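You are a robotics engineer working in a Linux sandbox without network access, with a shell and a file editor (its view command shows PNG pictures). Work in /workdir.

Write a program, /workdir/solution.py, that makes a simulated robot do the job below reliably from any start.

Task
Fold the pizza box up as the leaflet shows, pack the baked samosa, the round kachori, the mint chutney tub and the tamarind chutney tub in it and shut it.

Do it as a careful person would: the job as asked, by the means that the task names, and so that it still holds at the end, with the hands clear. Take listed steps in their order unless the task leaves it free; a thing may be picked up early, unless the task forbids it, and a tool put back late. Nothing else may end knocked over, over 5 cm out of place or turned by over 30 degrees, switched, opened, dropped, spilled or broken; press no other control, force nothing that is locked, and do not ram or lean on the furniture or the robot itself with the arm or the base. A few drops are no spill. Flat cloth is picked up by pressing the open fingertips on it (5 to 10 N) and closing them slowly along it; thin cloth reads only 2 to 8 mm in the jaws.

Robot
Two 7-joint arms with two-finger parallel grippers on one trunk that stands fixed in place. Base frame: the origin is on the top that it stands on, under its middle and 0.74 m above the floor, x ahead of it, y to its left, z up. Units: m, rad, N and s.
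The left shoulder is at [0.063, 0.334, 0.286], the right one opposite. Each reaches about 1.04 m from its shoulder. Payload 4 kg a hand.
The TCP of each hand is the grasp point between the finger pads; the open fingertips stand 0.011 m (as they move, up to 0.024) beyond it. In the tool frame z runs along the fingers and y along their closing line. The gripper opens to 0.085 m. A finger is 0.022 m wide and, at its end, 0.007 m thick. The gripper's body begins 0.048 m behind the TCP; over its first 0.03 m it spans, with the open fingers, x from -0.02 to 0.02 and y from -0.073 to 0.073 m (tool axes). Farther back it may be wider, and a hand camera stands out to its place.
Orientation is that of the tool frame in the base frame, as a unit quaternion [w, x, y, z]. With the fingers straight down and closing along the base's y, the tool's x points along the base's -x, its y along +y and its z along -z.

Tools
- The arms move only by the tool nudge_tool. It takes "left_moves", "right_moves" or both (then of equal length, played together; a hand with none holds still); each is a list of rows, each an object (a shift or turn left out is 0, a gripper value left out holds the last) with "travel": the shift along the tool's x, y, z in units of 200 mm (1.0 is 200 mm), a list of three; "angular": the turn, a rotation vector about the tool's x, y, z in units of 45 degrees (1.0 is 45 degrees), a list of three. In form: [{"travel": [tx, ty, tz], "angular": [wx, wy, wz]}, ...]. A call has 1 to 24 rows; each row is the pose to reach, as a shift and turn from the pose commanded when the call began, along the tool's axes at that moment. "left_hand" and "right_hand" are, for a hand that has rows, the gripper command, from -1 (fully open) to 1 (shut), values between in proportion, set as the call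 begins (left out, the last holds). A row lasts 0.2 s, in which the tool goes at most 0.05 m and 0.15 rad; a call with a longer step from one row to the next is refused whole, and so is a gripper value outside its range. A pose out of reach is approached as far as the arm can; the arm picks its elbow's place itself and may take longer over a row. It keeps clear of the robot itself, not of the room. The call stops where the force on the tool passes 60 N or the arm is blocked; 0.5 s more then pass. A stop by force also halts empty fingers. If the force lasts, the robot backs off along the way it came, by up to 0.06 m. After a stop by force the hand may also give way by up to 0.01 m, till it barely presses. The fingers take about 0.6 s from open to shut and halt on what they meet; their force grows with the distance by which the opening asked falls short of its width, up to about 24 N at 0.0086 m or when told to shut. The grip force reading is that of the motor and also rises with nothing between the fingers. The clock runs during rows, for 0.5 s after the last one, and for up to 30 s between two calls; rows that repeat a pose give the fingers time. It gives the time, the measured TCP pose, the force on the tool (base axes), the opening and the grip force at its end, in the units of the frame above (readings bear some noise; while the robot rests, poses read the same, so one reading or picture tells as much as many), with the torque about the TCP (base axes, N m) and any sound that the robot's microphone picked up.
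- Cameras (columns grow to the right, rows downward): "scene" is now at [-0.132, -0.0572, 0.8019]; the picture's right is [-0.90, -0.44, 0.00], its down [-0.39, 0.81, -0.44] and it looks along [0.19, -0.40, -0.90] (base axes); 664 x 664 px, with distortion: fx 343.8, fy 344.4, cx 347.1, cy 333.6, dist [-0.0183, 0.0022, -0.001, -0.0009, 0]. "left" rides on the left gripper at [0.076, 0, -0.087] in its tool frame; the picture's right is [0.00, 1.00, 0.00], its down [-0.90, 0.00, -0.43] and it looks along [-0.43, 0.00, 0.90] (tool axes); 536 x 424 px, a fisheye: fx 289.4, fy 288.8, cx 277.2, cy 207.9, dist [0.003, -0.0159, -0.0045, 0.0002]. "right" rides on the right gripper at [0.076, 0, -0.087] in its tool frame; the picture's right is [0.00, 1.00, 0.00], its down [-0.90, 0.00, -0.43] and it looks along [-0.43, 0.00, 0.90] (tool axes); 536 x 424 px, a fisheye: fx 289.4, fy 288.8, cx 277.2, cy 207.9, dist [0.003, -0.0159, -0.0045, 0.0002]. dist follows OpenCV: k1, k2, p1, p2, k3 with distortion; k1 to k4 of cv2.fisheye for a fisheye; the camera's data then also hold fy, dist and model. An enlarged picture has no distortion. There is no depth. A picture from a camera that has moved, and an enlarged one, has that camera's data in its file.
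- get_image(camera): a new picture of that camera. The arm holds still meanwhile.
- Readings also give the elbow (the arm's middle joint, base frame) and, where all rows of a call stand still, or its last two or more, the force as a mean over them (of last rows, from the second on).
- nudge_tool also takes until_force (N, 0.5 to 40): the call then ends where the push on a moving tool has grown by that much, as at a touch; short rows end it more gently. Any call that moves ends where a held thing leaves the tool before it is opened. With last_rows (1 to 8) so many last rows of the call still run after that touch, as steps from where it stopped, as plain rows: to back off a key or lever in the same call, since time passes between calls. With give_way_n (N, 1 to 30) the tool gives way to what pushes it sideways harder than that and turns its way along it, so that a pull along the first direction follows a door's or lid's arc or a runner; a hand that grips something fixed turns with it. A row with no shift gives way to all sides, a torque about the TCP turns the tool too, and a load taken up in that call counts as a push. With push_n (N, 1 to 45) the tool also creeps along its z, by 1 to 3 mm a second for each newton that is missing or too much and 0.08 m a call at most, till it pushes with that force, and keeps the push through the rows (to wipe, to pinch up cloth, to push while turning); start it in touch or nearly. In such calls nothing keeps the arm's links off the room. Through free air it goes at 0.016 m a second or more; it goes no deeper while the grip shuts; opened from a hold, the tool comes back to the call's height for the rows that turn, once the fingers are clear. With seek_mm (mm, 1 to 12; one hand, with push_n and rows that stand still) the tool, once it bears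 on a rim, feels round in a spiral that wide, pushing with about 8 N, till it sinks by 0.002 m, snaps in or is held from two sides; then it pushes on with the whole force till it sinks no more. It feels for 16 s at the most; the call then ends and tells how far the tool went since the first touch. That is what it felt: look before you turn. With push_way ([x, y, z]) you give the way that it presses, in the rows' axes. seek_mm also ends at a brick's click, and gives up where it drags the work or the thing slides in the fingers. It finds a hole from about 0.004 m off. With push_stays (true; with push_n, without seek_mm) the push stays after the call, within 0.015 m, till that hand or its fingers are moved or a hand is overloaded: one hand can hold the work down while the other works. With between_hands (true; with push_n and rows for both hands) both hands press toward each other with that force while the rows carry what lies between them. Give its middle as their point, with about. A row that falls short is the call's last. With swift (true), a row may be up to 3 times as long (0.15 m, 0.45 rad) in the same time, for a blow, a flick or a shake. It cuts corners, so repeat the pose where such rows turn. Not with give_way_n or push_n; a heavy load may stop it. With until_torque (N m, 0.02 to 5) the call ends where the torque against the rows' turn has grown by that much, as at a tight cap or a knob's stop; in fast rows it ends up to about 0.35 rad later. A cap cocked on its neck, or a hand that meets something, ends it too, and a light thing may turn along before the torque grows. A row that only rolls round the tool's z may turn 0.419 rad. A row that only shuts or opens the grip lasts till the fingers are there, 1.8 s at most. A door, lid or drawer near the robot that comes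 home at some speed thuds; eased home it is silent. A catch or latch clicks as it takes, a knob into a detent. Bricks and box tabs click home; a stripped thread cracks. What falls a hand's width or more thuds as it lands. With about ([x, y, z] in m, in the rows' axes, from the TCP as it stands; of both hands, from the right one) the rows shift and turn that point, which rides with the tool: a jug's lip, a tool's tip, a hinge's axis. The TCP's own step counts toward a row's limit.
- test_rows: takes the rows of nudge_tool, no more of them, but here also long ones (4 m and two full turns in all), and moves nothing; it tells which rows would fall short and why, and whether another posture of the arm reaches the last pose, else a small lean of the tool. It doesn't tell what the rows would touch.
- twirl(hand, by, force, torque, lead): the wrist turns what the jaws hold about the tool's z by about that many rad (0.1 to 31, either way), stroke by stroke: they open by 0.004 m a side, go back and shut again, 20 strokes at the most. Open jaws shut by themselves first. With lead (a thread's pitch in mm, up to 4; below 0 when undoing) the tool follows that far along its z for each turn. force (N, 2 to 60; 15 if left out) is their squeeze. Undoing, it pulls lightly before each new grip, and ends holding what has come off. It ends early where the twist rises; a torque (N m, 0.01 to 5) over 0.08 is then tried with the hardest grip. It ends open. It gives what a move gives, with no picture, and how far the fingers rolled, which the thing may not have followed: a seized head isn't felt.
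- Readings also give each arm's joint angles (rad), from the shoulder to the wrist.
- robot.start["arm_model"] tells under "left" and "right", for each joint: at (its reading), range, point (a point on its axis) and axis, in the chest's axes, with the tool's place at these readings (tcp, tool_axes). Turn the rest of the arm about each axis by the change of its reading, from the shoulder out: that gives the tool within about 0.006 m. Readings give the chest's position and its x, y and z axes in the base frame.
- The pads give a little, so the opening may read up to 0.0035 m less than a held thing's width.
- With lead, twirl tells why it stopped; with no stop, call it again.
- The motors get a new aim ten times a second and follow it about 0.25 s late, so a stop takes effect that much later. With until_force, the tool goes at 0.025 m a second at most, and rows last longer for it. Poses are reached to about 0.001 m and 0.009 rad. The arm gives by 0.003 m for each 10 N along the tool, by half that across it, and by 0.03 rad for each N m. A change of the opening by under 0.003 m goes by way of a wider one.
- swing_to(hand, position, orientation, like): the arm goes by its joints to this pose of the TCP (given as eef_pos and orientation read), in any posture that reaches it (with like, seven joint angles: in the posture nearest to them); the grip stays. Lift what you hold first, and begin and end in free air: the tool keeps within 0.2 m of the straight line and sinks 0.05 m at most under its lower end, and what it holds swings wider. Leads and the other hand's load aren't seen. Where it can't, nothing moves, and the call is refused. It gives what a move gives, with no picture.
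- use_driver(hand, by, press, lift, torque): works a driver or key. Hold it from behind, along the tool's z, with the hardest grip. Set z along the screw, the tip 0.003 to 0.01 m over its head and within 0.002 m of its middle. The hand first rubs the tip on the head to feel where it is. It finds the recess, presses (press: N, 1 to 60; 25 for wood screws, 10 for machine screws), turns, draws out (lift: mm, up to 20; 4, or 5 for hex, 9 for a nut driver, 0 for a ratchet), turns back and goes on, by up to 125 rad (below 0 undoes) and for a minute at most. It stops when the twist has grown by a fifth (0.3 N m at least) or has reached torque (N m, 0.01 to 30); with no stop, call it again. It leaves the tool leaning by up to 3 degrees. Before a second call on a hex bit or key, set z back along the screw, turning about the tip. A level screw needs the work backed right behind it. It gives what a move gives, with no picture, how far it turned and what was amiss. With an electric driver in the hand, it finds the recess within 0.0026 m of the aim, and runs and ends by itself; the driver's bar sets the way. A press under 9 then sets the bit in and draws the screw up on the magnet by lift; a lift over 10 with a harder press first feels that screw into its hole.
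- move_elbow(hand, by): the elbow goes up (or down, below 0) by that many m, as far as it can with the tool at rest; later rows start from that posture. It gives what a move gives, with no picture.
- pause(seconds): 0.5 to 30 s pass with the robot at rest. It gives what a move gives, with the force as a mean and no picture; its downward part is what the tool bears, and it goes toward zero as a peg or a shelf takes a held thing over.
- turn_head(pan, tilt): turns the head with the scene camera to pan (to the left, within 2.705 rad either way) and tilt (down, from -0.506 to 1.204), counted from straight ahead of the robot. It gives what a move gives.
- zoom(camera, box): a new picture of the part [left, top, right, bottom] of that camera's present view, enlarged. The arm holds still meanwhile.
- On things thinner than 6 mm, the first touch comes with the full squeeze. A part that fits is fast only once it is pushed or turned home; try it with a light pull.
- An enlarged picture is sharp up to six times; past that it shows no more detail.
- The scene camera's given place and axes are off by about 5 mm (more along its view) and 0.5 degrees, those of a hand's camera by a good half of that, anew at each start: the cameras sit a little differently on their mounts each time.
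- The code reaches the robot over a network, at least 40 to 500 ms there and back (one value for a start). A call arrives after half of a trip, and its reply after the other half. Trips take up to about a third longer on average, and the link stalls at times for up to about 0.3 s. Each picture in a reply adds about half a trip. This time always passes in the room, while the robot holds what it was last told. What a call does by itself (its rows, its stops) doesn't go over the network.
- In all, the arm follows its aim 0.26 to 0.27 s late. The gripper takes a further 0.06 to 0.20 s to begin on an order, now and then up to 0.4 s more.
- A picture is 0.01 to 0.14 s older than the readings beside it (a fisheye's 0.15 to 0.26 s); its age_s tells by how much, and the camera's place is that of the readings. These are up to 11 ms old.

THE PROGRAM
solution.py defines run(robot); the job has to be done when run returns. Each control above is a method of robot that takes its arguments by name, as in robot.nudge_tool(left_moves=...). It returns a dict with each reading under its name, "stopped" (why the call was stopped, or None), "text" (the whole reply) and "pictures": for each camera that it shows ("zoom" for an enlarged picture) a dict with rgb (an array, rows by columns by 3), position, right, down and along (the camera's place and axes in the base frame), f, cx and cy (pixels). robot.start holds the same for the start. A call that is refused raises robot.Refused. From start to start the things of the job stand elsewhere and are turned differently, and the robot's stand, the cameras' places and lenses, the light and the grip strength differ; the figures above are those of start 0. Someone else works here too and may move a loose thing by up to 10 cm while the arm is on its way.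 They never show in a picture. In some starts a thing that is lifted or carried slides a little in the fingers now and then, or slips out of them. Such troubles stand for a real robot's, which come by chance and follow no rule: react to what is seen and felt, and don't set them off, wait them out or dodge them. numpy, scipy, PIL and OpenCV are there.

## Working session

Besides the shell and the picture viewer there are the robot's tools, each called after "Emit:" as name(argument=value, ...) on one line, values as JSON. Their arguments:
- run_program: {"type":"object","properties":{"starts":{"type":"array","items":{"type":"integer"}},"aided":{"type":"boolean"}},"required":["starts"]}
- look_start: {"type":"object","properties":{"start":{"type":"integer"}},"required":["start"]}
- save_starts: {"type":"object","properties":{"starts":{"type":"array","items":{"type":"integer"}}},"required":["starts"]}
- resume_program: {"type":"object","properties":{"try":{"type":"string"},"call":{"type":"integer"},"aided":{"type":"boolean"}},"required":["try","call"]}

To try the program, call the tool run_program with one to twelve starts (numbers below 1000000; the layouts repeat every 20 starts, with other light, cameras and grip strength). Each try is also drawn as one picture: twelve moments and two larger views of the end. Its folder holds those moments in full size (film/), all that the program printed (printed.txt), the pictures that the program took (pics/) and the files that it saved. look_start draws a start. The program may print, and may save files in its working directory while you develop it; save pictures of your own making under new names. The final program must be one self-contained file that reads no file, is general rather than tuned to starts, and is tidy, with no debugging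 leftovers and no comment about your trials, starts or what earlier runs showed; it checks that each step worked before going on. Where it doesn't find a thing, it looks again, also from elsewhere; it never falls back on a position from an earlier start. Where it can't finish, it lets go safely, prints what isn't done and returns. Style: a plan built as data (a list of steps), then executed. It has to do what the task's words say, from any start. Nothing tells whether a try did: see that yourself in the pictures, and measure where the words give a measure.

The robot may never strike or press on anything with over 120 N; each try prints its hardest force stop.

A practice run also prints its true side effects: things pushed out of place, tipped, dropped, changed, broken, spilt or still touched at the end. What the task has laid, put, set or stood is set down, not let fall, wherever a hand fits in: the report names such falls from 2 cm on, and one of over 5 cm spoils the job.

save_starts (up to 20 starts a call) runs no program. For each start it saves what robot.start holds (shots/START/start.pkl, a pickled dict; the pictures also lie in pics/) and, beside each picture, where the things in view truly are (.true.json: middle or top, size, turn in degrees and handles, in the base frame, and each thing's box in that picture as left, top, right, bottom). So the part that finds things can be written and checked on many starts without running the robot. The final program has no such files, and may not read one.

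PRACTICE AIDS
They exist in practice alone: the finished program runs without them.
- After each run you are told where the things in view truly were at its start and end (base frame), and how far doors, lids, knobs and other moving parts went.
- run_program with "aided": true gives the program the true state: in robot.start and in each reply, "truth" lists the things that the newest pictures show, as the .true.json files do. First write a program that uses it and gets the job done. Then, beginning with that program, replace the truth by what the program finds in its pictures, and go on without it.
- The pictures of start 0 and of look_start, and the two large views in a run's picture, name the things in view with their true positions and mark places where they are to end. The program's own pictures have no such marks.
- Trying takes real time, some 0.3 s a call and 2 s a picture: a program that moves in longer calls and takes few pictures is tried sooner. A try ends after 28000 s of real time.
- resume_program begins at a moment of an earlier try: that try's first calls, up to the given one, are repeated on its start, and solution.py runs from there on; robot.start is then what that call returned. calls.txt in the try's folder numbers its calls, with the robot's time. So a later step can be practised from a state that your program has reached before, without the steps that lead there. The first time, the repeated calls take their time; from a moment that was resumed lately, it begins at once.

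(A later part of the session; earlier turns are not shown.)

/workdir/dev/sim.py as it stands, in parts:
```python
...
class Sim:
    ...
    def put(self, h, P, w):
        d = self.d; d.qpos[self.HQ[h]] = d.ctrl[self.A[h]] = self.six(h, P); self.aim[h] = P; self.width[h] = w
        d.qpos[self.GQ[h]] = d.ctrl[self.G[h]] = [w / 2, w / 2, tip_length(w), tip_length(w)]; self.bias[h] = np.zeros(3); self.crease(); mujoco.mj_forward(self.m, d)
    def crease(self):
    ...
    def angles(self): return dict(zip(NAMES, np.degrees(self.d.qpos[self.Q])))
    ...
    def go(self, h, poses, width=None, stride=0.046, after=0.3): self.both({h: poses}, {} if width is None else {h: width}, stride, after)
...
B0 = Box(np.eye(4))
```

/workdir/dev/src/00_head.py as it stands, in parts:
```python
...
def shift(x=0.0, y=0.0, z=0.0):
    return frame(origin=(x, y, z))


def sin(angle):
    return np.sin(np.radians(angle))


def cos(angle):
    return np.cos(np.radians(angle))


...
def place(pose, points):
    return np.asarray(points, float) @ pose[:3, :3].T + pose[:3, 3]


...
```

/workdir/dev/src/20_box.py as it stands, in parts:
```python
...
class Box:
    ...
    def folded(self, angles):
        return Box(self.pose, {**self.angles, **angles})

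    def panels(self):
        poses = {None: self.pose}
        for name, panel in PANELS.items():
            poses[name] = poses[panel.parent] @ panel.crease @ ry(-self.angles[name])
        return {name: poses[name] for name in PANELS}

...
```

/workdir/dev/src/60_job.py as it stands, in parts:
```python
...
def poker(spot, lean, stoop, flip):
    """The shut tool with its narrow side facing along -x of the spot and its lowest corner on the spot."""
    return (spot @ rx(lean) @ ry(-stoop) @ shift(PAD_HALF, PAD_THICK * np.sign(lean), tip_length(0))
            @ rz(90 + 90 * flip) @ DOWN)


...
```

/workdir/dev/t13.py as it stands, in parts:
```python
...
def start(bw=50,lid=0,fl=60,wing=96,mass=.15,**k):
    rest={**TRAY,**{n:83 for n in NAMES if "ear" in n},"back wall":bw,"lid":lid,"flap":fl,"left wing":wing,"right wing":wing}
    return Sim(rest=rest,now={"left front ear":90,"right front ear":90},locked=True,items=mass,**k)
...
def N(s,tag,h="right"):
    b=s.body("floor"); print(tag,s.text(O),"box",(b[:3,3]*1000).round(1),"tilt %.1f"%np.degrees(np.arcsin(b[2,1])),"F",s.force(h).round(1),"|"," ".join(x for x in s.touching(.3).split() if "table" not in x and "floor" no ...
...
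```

View /workdir/runs/034_start23/film.png

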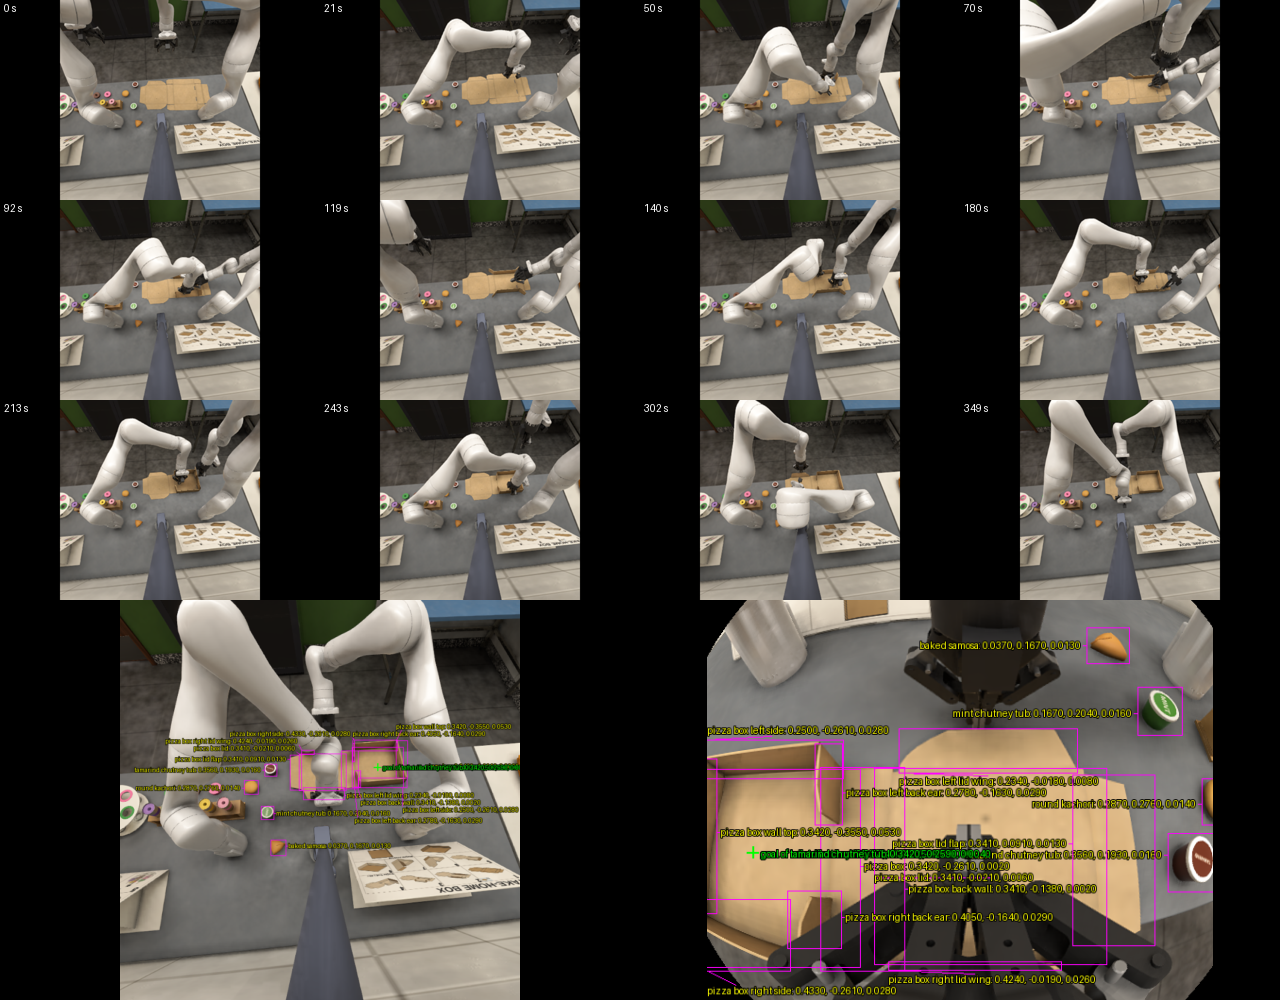

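```bash
cd /workdir/dev; cat > t17.py <<'E'
from t13 import *
C=B0.crease("back wall")
def f(u,z): return poker(C@shift(u,0,z))
def edge(bw,l): return place(inv(C)@B0.folded({"back wall":bw,"lid":l}).panels()["flap"],(.043,0,0))[::2]
def run(seed,show=False,l0=9,over=.002,lam=27):
    r=np.random.default_rng(seed); o=r.normal(0,.0012,2)*(1,.5); l0=l0+r.uniform(-3,3)
    s=start(bw=0,lid=l0+3,fl=0,wing=0,mass=0,fixed=True,mu=.65,pad_mu=r.uniform(.55,.75),err=.001,seed=seed)
    s.put("right",f(.29,.001),0); s.go("right",[f(.29,.001)]); h=edge(0,s.angles["lid"])[1]
    F=lambda bw,l,ov=over,sink=.03:(lambda e,a:f(e[0]-ov*np.cos(a)+o[0],max(e[1]-ov*np.sin(a)-sink,.001)+o[1]))(edge(bw,l),np.arctan2(*edge(bw,l)[::-1]))
    for st in ((0,8),(0,14),(2,20),(6,25),(14,lam),(25,lam),(38,lam),(50,lam),(62,lam)):
        s.go("right",[F(*st)],stride=.03,after=.02)
        if show: N(s,st)
    for bw in (74,86):
        p=place(inv(C)@B0.folded({"back wall":bw,"lid":lam}).panels()["lid"],(.195,0,-.0015))[::2]+o
        s.go("right",[f(*p)],stride=.03,after=.1)
        if show: N(s,bw)
    a=s.angles; s.put("right",f(.4,.4),0); s.go("right",[f(.4,.4)],after=1.5); b=s.angles
    return "%2.0f/%2.0f>%2.0f/%2.0f"%(a["back wall"],a["lid"],b["back wall"],b["lid"])
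run(0,True)
for k in (dict(),dict(over=0),dict(over=.004),dict(over=.002,lam=20)): print(k,*[run(i,**k) for i in range(10)])
E
time python3 t17.py
```

```text
(0, 8) l=6 rbe=83 LOCK box [-0.  -0.   1.5] tilt 0.0 F [0. 0. 0.] | 
(0, 14) l=11 rbe=83 LOCK box [ 0.  -0.1  1.5] tilt 0.0 F [-1.3  7.   1. ] | flap/rightpfol:4 flap/rightmfol:3
(2, 20) l=19 rbe=83 LOCK box [ 0.  -0.1  1.5] tilt 0.0 F [0.2 9.4 2.6] | flap/rightpfol:5 flap/rightmfol:5
(6, 25) l=28 fl=5 rbe=83 LOCK box [-0.  -0.1  1.5] tilt -0.0 F [3.1 8.8 3.7] | flap/rightpfol:4 flap/rightmfol:5
(14, 27) bw=2 l=37 fl=6 rbe=83 LOCK box [-0.  -0.1  1.5] tilt 0.0 F [1.3 5.2 3.1] | flap/rightpfol:2 flap/rightmfol:3
(25, 27) bw=13 l=38 fl=5 rbe=83 LOCK box [-0.  -0.1  1.5] tilt 0.0 F [0.1 2.1 1.2] | fw/rfe:0 fw/lfe:0 bw/rbe:0 bw/lbe:0 flap/rightpfol:1 flap/rightmfol:1
(38, 27) bw=23 l=42 fl=5 rbe=84 LOCK box [-0.  -0.1  1.5] tilt 0.0 F [-0.2  0.8 -0.5] | fw/rfe:1 fw/lfe:1 bw/rbe:0 bw/lbe:0 flap/rightpfol:0 flap/rightmfol:0
(50, 27) bw=32 l=45 fl=4 rbe=85 LOCK box [-0.  -0.1  1.5] tilt 0.0 F [-0.2  0.8 -0.5] | wt/rfe:3 wt/lfe:3 bw/rbe:3 bw/lbe:3 flap/rightpfol:0 flap/rightmfol:0
(62, 27) bw=44 l=46 fl=2 rbe=86 LOCK box [-0.  -0.1  1.5] tilt 0.0 F [ 0.2  0.9 -0.1] | wt/rfe:1 wt/lfe:1 rightppad/flap:0 rightmpad/flap:0
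74 bw=59 l=44 fl=2 rbe=88 LOCK box [-0.  -0.1  1.5] tilt 0.0 F [ 0.1  0.9 -0.2] | wt/rfe:0 wt/lfe:0 rightppad/flap:0 rightmpad/flap:0
86 bw=71 l=44 fl=2 rbe=89 LOCK box [-0.  -0.1  1.5] tilt 0.0 F [-0.   0.9 -0. ] | rightppad/flap:0 rightmpad/flap:0
{} 71/44>27/18 71/44>27/18 77/37>30/14 79/34>31/13 75/40>29/16 79/36>31/14 68/47>25/19 78/36>31/14 77/39>30/15 80/34>32/13
{'over': 0} 70/45>27/18 63/53>23/22 71/44>27/18 74/40>29/15 74/40>29/16 78/36>31/14 65/51>24/20 75/40>29/16 79/35>32/14 79/35>31/14
{'over': 0.004} 71/44>27/18 71/44>27/18 77/37>30/14 79/34>31/13 76/39>30/15 76/39>30/15 71/43>27/17 78/36>31/14 75/41>29/16 81/33>32/12
{'over': 0.002, 'lam': 20} 66/43>25/17 65/45>24/18 68/41>26/16 72/36>27/14 69/40>26/16 74/35>29/13 65/44>24/17 72/36>28/14 74/35>28/13 70/39>27/15
real	0m26.946s
user	0m26.841s
sys	0m0.123s
```

```bash
cd /workdir; ls; ls dev dev/src; wc -l dev/src/*
```

```text
__pycache__
dev
my
pics
runs
shots
solution.py
start0
dev:
aid.py
cam.py
cma.py
e1.py
e10.py
e2.py
e3.py
e4.py
e5.py
e6.py
e7.py
e8.py
e9.py
fake.py
kin0.py
mont.py
ov.py
sim.py
src
t1.py
t10.py
t11.py
t12.py
t13.py
t14.py
t15.py
t16.py
t17.py
t2.py
t3.py
t4.py
t5.py
t6.py
t7.py
t8.py
t9.py
truescene.py
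x.sh
xlib.py

dev/src:
00_head.py
10_arm.py
20_box.py
50_plan.py
60_job.py
  110 dev/src/00_head.py
  181 dev/src/10_arm.py
   69 dev/src/20_box.py
  119 dev/src/50_plan.py
  468 dev/src/60_job.py
  947 total
```

```bash
cd /workdir; cat dev/src/00_head.py dev/src/10_arm.py dev/src/20_box.py
```

```text
"""Fold a flat pizza box as its leaflet shows, pack four snacks in it and shut it.

Lengths are in metres, forces in newtons, and angles in degrees unless a name says otherwise.
"""
import itertools
from collections import namedtuple

import cv2
import numpy as np
from numpy.linalg import inv, norm
from scipy import ndimage
from scipy.optimize import least_squares
from scipy.spatial import cKDTree
from scipy.spatial.transform import Rotation

HANDS = ("left", "right")
OTHER = {"left": "right", "right": "left"}


class Failed(Exception):
    """A step could not be done."""


# ---------------------------------------------------------------- poses

def frame(rotation=np.eye(3), origin=(0, 0, 0)):
    pose = np.eye(4)
    pose[:3, :3], pose[:3, 3] = rotation, origin
    return pose


def shift(x=0.0, y=0.0, z=0.0):
    return frame(origin=(x, y, z))


def sin(angle):
    return np.sin(np.radians(angle))


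def cos(angle):
    return np.cos(np.radians(angle))


def rx(a):
    return frame([[1, 0, 0], [0, cos(a), -sin(a)], [0, sin(a), cos(a)]])


def ry(a):
    return frame([[cos(a), 0, sin(a)], [0, 1, 0], [-sin(a), 0, cos(a)]])


def rz(a):
    return frame([[cos(a), -sin(a), 0], [sin(a), cos(a), 0], [0, 0, 1]])


def turn_of(vector):
    return Rotation.from_rotvec(vector).as_matrix()


def vector_of(rotation):
    return Rotation.from_matrix(rotation).as_rotvec()


def place(pose, points):
    return np.asarray(points, float) @ pose[:3, :3].T + pose[:3, 3]


def heading(pose):
    return np.degrees(np.arctan2(pose[1, 0], pose[0, 0]))


def wrap(angle):
    return (angle + 180) % 360 - 180


def unit(vectors):
    return vectors / np.maximum(norm(vectors, axis=-1, keepdims=True), 1e-9)


DOWN = frame(np.diag([-1.0, 1.0, -1.0]))


def lean_and_yaw(pose):
    """Split a tool's orientation into its lean off the vertical (a rotation vector) and its yaw."""
    along = pose[:3, 2]
    lean = unit(np.cross([0, 0, -1.0], along)) * np.arccos(np.clip(-along[2], -1, 1))
    return lean, heading(turn_of(-lean) @ pose[:3, :3] @ DOWN[:3, :3])


def line(start, goal, stride=0.046, turns=0):
    """Poses from start (left out) to goal, a row apart; turns adds whole turns of yaw."""
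    (lean0, yaw0), (lean1, yaw1) = lean_and_yaw(start), lean_and_yaw(goal)
    spin = wrap(yaw1 - yaw0) + 360 * turns
    travel = goal[:3, 3] - start[:3, 3]
    count = int(np.ceil(max(norm(travel) / stride, (norm(lean1 - lean0) + abs(np.radians(spin))) / 0.14, 0.5)))
    return [frame(turn_of(lean0 + s * (lean1 - lean0)), start[:3, 3] + s * travel) @ rz(yaw0 + s * spin) @ DOWN
            for s in np.arange(1, count + 1) / count]


def through(start, poses, stride=0.046):
    rows = [start]
    for pose in poses:
        rows += line(rows[-1], pose, stride)
    return rows[1:]


def raised(pose, by):
    return shift(z=by) @ pose


# ---------------------------------------------------------------- the arms

OPEN = 0.085                     # widest opening of the jaws
PAD_HALF, PAD_THICK = 0.011, 0.0075
STIFFNESS = 1900.0               # N/m with which a fingertip resists being pushed off its aim
TRUNK = np.array([(-0.03 - 0.07 * z, 0, z, 0.055) for z in np.arange(0.03, 0.9, 0.05)])


def tip_length(width):
    """How far the fingertips stand beyond the TCP at this opening."""
    return np.sqrt(0.059 ** 2 - (width / 2 - 0.005) ** 2) - 0.0348


def hand_balls(width):
    """The hand as balls (x, y, z, radius) in the tool frame. The first four are the pads."""
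    tip, half = tip_length(width), width / 2
    pairs = [(0, half + 0.004, tip - 0.011, 0.010), (0, half + 0.007, tip - 0.028, 0.012),
             (0, half + 0.008, tip - 0.050, 0.017), (0, half + 0.026, tip - 0.052, 0.015),
             (0, 0.045 + half / 2.6, tip - 0.076, 0.016), (0, 0.020, -0.068, 0.023),
             (0, 0.050, -0.085, 0.018), (0.045, 0.025, -0.165, 0.030)]
    singles = [(0, 0, -0.100, 0.040), (0.076, 0, -0.095, 0.021), (0.050, 0, -0.115, 0.020),
               (0, 0, -0.135, 0.041), (0, 0, -0.175, 0.043), (0, 0, -0.22, 0.045), (0, 0, -0.265, 0.050)]
    return np.array([(x, s * y, z, r) for x, y, z, r in pairs for s in (1, -1)] + singles)


def gaps(balls, others):
    """Least gap between every set of balls (n, a, 4) and every other one (m, b, 4), as (n, m)."""
    a, b = balls.reshape(-1, 4).astype(np.float32), others.reshape(-1, 4).astype(np.float32)
    square = (a[:, :3] ** 2).sum(1)[:, None] + (b[:, :3] ** 2).sum(1) - 2 * a[:, :3] @ b[:, :3].T
    gap = np.sqrt(np.maximum(square, 0)) - a[:, 3:] - b[:, 3]
    return gap.reshape(len(balls), -1, len(b)).min(1).reshape(len(balls), len(others), -1).min(2)


class Arm:
    """Kinematics and bulk of one arm. All methods work on whole arrays of postures or poses."""

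    def __init__(self, model, chest):
        self.at, self.limits = np.array(model["at"]), np.array(model["range"])
        self.points = place(chest, model["point"])
        self.axes = unit(np.array(model["axis"]) @ chest[:3, :3].T)
        self.tool = chest @ frame(np.array(model["tool_axes"]).T, model["tcp"])
        self.shoulder = np.r_[self.points[0, :2], self.points[1, 2]]
        self.upper, self.fore = norm(self.points[3] - self.points[1]), norm(self.points[5] - self.points[3])
        self.hand = norm(self.tool[:3, 3] - self.points[5])
        self.stub = np.array([np.r_[self.shoulder - (0, 0, drop), radius]
                              for drop, radius in [(0, 0.062)] + [(drop, 0.052) for drop in np.arange(0.05, 0.3, 0.04)]])

    def forward(self, joints):
        """Tool poses, joint points and joint axes for postures (n, 7)."""
        pose = np.tile(np.eye(4), (len(joints), 1, 1))
        points, axes = np.empty((2, len(joints), 7, 3))
        for i, (point, axis) in enumerate(zip(self.points, self.axes)):
            points[:, i], axes[:, i] = pose[:, :3, :3] @ point + pose[:, :3, 3], pose[:, :3, :3] @ axis
            cross, angle = np.cross(np.eye(3), axis), (joints[:, i] - self.at[i])[:, None, None]
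            step = np.tile(np.eye(4), (len(joints), 1, 1))
            step[:, :3, :3] += np.sin(angle) * cross + (1 - np.cos(angle)) * cross @ cross
            step[:, :3, 3] = point - step[:, :3, :3] @ point
            pose = pose @ step
        return pose @ self.tool, points, axes

    def follow(self, joints, paths):
        """Predict the least joint motion along paths (n, k, 4, 4): postures, elbows and the misses."""
        joints = np.tile(joints, (len(paths), 1))
        postures, elbows, misses = [], [], []
        for goal in paths.swapaxes(0, 1):
            for last in (False, False, False, True):
                pose, points, axes = self.forward(joints)
                error = np.c_[goal[:, :3, 3] - pose[:, :3, 3],
                              np.cross(pose[:, :3, :3], goal[:, :3, :3], axis=1).sum(2) / 2]
                if not last:
                    columns = np.concatenate([np.cross(axes, pose[:, None, :3, 3] - points), axes], 2)
                    gain = np.linalg.solve(columns.swapaxes(1, 2) @ columns + 1e-4 * np.eye(6), error[..., None])
                    joints = np.clip(joints + np.clip((columns @ gain)[..., 0], -0.25, 0.25), *self.limits.T)
            postures.append(joints)
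            elbows.append(points[:, 3])
            misses.append(norm(error * (1, 1, 1, 0.2, 0.2, 0.2), axis=1))
        return np.stack(postures, 1), np.stack(elbows, 1), np.stack(misses, 1)

    def elbow_up(self, poses):
        """The highest elbow for each tool pose, and how much reach is to spare there."""
        reach = poses[..., :3, 3] - self.hand * poses[..., :3, 2] - self.shoulder
        length, along = norm(reach, axis=-1, keepdims=True), unit(reach)
        foot = np.clip((length ** 2 + self.upper ** 2 - self.fore ** 2) / (2 * length), -self.upper, self.upper)
        elbow = foot * along + np.sqrt(self.upper ** 2 - foot ** 2) * unit((0, 0, 1) - along * along[..., 2:])
        nearest = np.sqrt(self.upper ** 2 + self.fore ** 2 + 2 * self.upper * self.fore * np.cos(self.limits[3, 1]))
        bend = np.arccos(np.clip((unit(reach - elbow) * poses[..., :3, 2]).sum(-1), -1, 1))
        spare = np.minimum.reduce([length[..., 0] - nearest, self.upper + self.fore - 0.01 - length[..., 0],
                                   0.1 * (self.limits[5, 1] - bend), norm(reach[..., :2], axis=-1) - 0.15])
        return self.shoulder + elbow, spare

    def balls(self, poses, elbows, width):
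        """The hand, forearm and upper arm as balls (..., b, 4)."""
        hand = hand_balls(width)
        wrists = poses[..., :3, 3] - self.hand * poses[..., :3, 2]
        centres = [hand[:, :3] @ poses[..., :3, :3].swapaxes(-1, -2) + poses[..., None, :3, 3]]
        for start, end, count in ((wrists, elbows, 6), (elbows, self.shoulder, 7)):
            centres.append(start[..., None, :] + (np.arange(count) / count)[:, None] * (end - start)[..., None, :])
        centres = np.concatenate(centres, -2)
        radii = np.r_[hand[:, 3], 0.055, 0.048, 0.045, 0.045, 0.048, 0.055, 0.062, 0.055, [0.05] * 5]
        return np.concatenate([centres, np.broadcast_to(radii[:, None], centres.shape[:-1] + (1,))], -1)


class Rig:
    """The robot behind poses in the base frame. It keeps track of where each hand was told to be."""

    def __init__(self, robot):
        self.robot, self.reading = robot, robot.start
        chest = frame(np.array(robot.start["chest axes"]).T, robot.start["chest position"])
        self.arms = {hand: Arm(robot.start["arm_model"][hand], chest) for hand in HANDS}
        self.aim = {hand: self.pose(hand) for hand in HANDS}
        self.width = {hand: OPEN for hand in HANDS}
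        self.heard, self.laden = "", False

    def pose(self, hand):
        w, x, y, z = self.reading[hand + "_orientation"]
        return frame(Rotation.from_quat([x, y, z, w]).as_matrix(), self.reading[hand + "_eef_pos"])

    def force(self, hand):
        return np.array(self.reading[hand + "_ft_force"])

    def opening(self, hand):
        return self.reading[hand + "_grip_width"]

    def joints(self, hand):
        return np.array(self.reading[hand + "_joint angles"])

    def balls(self, hand):
        elbow = self.arms[hand].forward(self.joints(hand)[None])[1][0, 3]
        return self.arms[hand].balls(self.pose(hand), elbow, self.width[hand])

    def call(self, tool, **arguments):
        self.reading = getattr(self.robot, tool)(**arguments)
        self.heard += "".join(text for text in self.reading["text"].splitlines() if "click" in text)
        return self.reading["stopped"]

    def move(self, hand, poses, width=None, stride=0.046, **options):
        """Go through the poses; returns why the hand stopped early, or None."""
        rows = through(self.aim[hand], poses, stride)
        if width is not None:
            self.width[hand] = width
            options[hand + "_hand"] = float(np.clip(1 - 2 * width / OPEN, -1, 1))
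        for part in np.array_split(np.array(rows), (len(rows) + 23) // 24):
            steps = inv(self.aim[hand]) @ part
            options[hand + "_moves"] = [
                dict(travel=(step[:3, 3] / 0.2).tolist(), angular=(vector_of(step[:3, :3]) / (np.pi / 4)).tolist())
                for step in steps]
            stopped = self.call("nudge_tool", **options)
            options.pop(hand + "_hand", None)
            here = self.pose(hand)
            if stopped and "row's line" in stopped:
                fine = np.array(through(self.aim[hand], part, 0.0002))
                self.aim[hand] = fine[np.argmin(norm(fine[:, :3, 3] - here[:3, 3], axis=1))]
            elif stopped or "out of reach" in self.reading["text"]:
                self.aim[hand] = here
                stopped = stopped or "out of reach"
            else:
                self.aim[hand] = part[-1]
            if stopped:
                return stopped
        return None

    def go(self, hand, poses, width=None, stride=0.046):
        """A move that has to arrive. Card that springs out of the jaws on the way is no reason to stop."""
        stopped = self.move(hand, poses, width, stride)
        if stopped and "left the tool" in stopped and not self.laden:
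            stopped = self.move(hand, poses[-1:], width, stride)
        if stopped:
            raise Failed(f"the {hand} hand did not arrive: {stopped}")

    def touch(self, hand, goal, force):
        """Feel towards the goal; tells whether something was met. The aim runs ahead of the hand."""
        ahead = shift(*0.008 * unit(goal[:3, 3] - self.aim[hand][:3, 3])) @ goal
        stopped = self.move(hand, [ahead], stride=0.0035, until_force=force)
        if stopped and "as was asked" not in stopped:
            raise Failed(f"the {hand} hand did not arrive: {stopped}")
        return bool(stopped)

    def picture(self, camera):
        return self.robot.get_image(camera=camera)["pictures"][camera]




# ---------------------------------------------------------------- the box
# The box's frame lies on the counter under the floor's middle, with y towards the lid. A panel's
# frame lies in the middle of its crease, with x out to its free edge and z out of its inner face.

CARD = 0.003
Panel = namedtuple("Panel", "parent crease outline")


def mirrored(*corners):
    return np.array(list(corners) + [(x, -y) for x, y in reversed(corners)])


def make_panels():
    ear = np.array([(0, -0.023), (0.058, -0.023), (0.058, 0.012), (0.042, 0.023), (0, 0.023)])
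    wing = np.array([(0, -0.084), (0.0424, -0.068), (0.0424, 0.037), (0.036, 0.053), (0.026, 0.067), (0, 0.085)])
    panels = {
        "floor": Panel(None, shift(z=CARD / 2), mirrored((-0.0915, 0.0965), (0.0915, 0.0965))),
        "front wall": Panel("floor", shift(y=-0.0965) @ rz(-90), mirrored((0, 0.0915), (0.051, 0.0915))),
        "wall top": Panel("front wall", shift(0.051), mirrored((0, 0.088), (0.0067, 0.088))),
        "inner wall": Panel("wall top", shift(0.0067), mirrored((0, 0.088), (0.0485, 0.0855))),
        "back wall": Panel("floor", shift(y=0.0965) @ rz(90), mirrored((0, 0.0915), (0.0512, 0.0915))),
        "lid": Panel("back wall", shift(0.0512), mirrored((0, 0.087), (0.1826, 0.087))),
        "flap": Panel("lid", shift(0.1826), mirrored((0, 0.0826), (0.043, 0.0706))),
    }
    for name, s in (("right", 1), ("left", -1)):
        side = name + " side"
        panels[side] = Panel("floor", shift(s * 0.0915) @ rz(90 - s * 90), mirrored((0, 0.0935), (0.050, 0.0935)))
        for end, e in (("front", -s), ("back", s)):
            panels[f"{name} {end} ear"] = Panel(side, shift(0.025, e * 0.0935) @ rz(e * 90), ear * (1, -e))
        panels[name + " wing"] = Panel("lid", shift(0.0913, -s * 0.087) @ rz(-s * 90), wing * (1, -s))
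    return panels


PANELS = make_panels()


def length_of(name):
    return PANELS[name].outline[:, 0].max()


class Box:
    """Where the box lies and how far each panel is folded."""

    def __init__(self, pose, angles=()):
        self.pose, self.angles = pose, {**dict.fromkeys(PANELS, 0.0), **dict(angles)}

    def folded(self, angles):
        return Box(self.pose, {**self.angles, **angles})

    def panels(self):
        poses = {None: self.pose}
        for name, panel in PANELS.items():
            poses[name] = poses[panel.parent] @ panel.crease @ ry(-self.angles[name])
        return {name: poses[name] for name in PANELS}

    def crease(self, name):
        """The panel's frame as it would be if it were not folded."""
        return self.panels()[name] @ ry(self.angles[name])

    def distance(self, points, skip=()):
        nearest = np.full(points.shape[:-1], np.inf)
        for name, pose in self.panels().items():
            if name not in skip:
                local, outline = place(inv(pose), points), PANELS[name].outline
                beyond = local[..., :2] - np.clip(local[..., :2], outline.min(0), outline.max(0))
                nearest = np.minimum(nearest, np.sqrt((beyond ** 2).sum(-1) + local[..., 2] ** 2) - CARD / 2)
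        return nearest
```

```bash
cd /workdir; cat dev/src/50_plan.py
```

```text
# ---------------------------------------------------------------- choosing hands and routes

Way = namedtuple("Way", "cost style poses")          # one way for a hand to do its part of a step
Choice = namedtuple("Choice", "score hand way balls")
Stance = namedtuple("Stance", "pose joints balls")
ROOMY = 0.03                                         # a gap beyond which more room is of no use


def ways(path, styles):
    """The ways along path(*style) for all combinations of styles, each a dict of value: cost."""
    return [Way(sum(options[value] for options, value in zip(styles, style)), style, np.array(path(*style)))
            for style in itertools.product(*styles)]


class Planner:
    """Finds which hand does what, and collision-free routes there."""

    def __init__(self, rig, scene):
        self.rig, self.scene = rig, scene

    def room(self, hand, balls, skip=(), box=None):
        """Least gap of each posture (..., b, 4) from all but the other arm; pads may touch the work."""
        centres, radii = balls[..., :3], balls[..., 3]
        gap = self.scene.distance(centres, skip) - radii
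        work = np.minimum((box or self.scene.box).distance(centres, skip), centres[..., 2]) - radii
        gap[..., 4:] = np.minimum(gap, work + 0.012)[..., 4:]
        fixed = np.r_[TRUNK, self.rig.arms[OTHER[hand]].stub]
        own = self.rig.arms[hand].stub
        gap[..., :-2] = np.minimum(gap[..., :-2], gaps(balls[..., :-2, :].reshape(-1, 1, 4), fixed[None])
                                   .reshape(gap[..., :-2].shape))
        gap[..., :-10] = np.minimum(gap[..., :-10], gaps(balls[..., :-10, :].reshape(-1, 1, 4), own[None])
                                    .reshape(gap[..., :-10].shape))
        return gap.min(-1)

    def rank(self, hand, options, width, skip=(), box=None, keep=40):
        """The best of the ways that this hand can reach with room to spare."""
        arm, poses = self.rig.arms[hand], np.array([way.poses for way in options])
        elbows, spare = arm.elbow_up(poses)
        reached = np.flatnonzero(spare.min(1) > 0.005)
        if not len(reached):
            return []
        balls = arm.balls(poses[reached], elbows[reached], width)
        room = self.room(hand, balls, skip, box).min(1)
        choices = [Choice(min(gap, ROOMY) + min(spare[i].min(), ROOMY) / 2 - options[i].cost, hand, options[i], body)
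                   for i, gap, body in zip(reached, room, balls) if gap > 0.006]
        return sorted(choices, key=lambda choice: -choice.score)[:keep]

    def pairs(self, work, width, holds, skip=(), box=None):
        """(score, worker's choice, holder's choice) for all that go together, the best first."""
        found = []
        for hand in HANDS:
            workers = self.rank(hand, work, width, skip, box, keep=24)
            holders = workers and self.rank(OTHER[hand], holds, 0.0, box=box, keep=300)
            if holders:
                bodies = np.array([choice.balls[-1] for choice in holders])
                for worker in workers:
                    apart = gaps(worker.balls, bodies).min(0)
                    scores = np.minimum(apart, ROOMY) + [choice.score for choice in holders]
                    found += [(worker.score + scores[i], worker, holders[i])
                              for i in np.argsort(-np.where(apart > 0.012, scores, -1))[:2] if apart[i] > 0.012]
        return sorted(found, key=lambda pair: -pair[0])

    def stance(self, hand):
        return Stance(self.rig.aim[hand], self.rig.joints(hand), self.rig.balls(hand))

    def route(self, hand, stance, poses, width, other, load=0.0):
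        """Rows from a stance to poses[0] after which the other poses can follow, and the last stance.

        load is how far something held hangs below the TCP. Without such rows the result is None.
        """
        arm, start, goal = self.rig.arms[hand], stance.pose, poses[0]
        tail, routes = through(goal, poses[1:], 0.1), []
        for height, bow in ((0, 0), (0.16, 0), (0.16, 0.12), (0.30, 0), (0.30, 0.12), (0.40, 0)):
            top = [raised(pose, max(0, height - pose[2, 3])) for pose in (start, goal)]
            for turns in (0, -np.sign(wrap(lean_and_yaw(goal)[1] - lean_and_yaw(start)[1]))):
                across = line(*top, 0.036 if bow else 0.046, turns)
                arch = bow * np.sin(np.linspace(0, np.pi, len(across) + 1))[1:]
                routes.append((line(start, top[0]) if top[0][2, 3] > start[2, 3] else [])
                              + [shift(out) @ pose for out, pose in zip(arch, across)]
                              + (line(top[1], goal) if top[1][2, 3] > goal[2, 3] else []))
        longest = max(map(len, routes))
        paths = np.array([rows + [goal] * (longest - len(rows)) + tail for rows in routes])
        joints, elbows, misses = arm.follow(stance.joints, paths)
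        balls = arm.balls(paths, elbows, width)
        moving = balls[:, :longest]
        pads = moving[:, :, :4, :3] - (0, 0, load)
        near = np.minimum(self.scene.box.distance(pads), self.scene.distance(pads)) - (0.03 if load else 0.012)
        gap = np.minimum(self.room(hand, moving), near.min(-1) + 0.01)
        apart = gaps(balls.reshape(-1, *balls.shape[2:]), other[None]).reshape(len(routes), -1)
        gap = np.minimum(gap - np.minimum(gap[:, :1] - 0.012, 0), apart[:, :longest]).min(1)
        slack = (arm.limits[:, 1] - np.abs(joints))[..., [0, 2, 4, 6]].min(2)
        good = ((misses.max(1) < 0.004) & (gap > 0.008) & (apart.min(1) > 0.004)
                & (slack[:, longest - 1:].min(1) > 0.15) & (np.abs(np.diff(joints, axis=1)).max((1, 2)) < 0.5))
        if not good.any():
            return None
        merit = np.minimum(gap, ROOMY) + 0.02 * np.minimum(slack.min(1), 0.5) - [0.0004 * len(rows) for rows in routes]
        best = np.argmax(np.where(good, merit, -np.inf))
        return routes[best], Stance(poses[-1], joints[best, -1], balls[best, -1])

    def parkings(self, hand, stance, other):
        """Routes to places high up on the hand's own side."""
        side = 1 if hand == "left" else -1
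        for x, y in ((0.42, 0.30), (0.38, 0.55), (0.25, 0.72), (0.50, 0.12)):
            for yaw in (0, 90 * side, -90 * side):
                pose = shift(x, side * y, 0.32) @ rz(yaw) @ DOWN
                found = self.route(hand, stance, [pose], self.rig.width[hand], other)
                if found:
                    yield found
                    break

    def approach(self, hand, poses, width, load=0.0):
        """Moves (hand, rows) that bring a hand to poses[0], with the other making way if it has to."""
        own, other = self.stance(hand), self.stance(OTHER[hand])
        for rows, aside in itertools.chain([(None, other)], self.parkings(OTHER[hand], other, own.balls)):
            found = self.route(hand, own, poses, width, aside.balls, load)
            if found:
                yield [(OTHER[hand], rows)] * bool(rows) + [(hand, found[0])], found[1], aside
```

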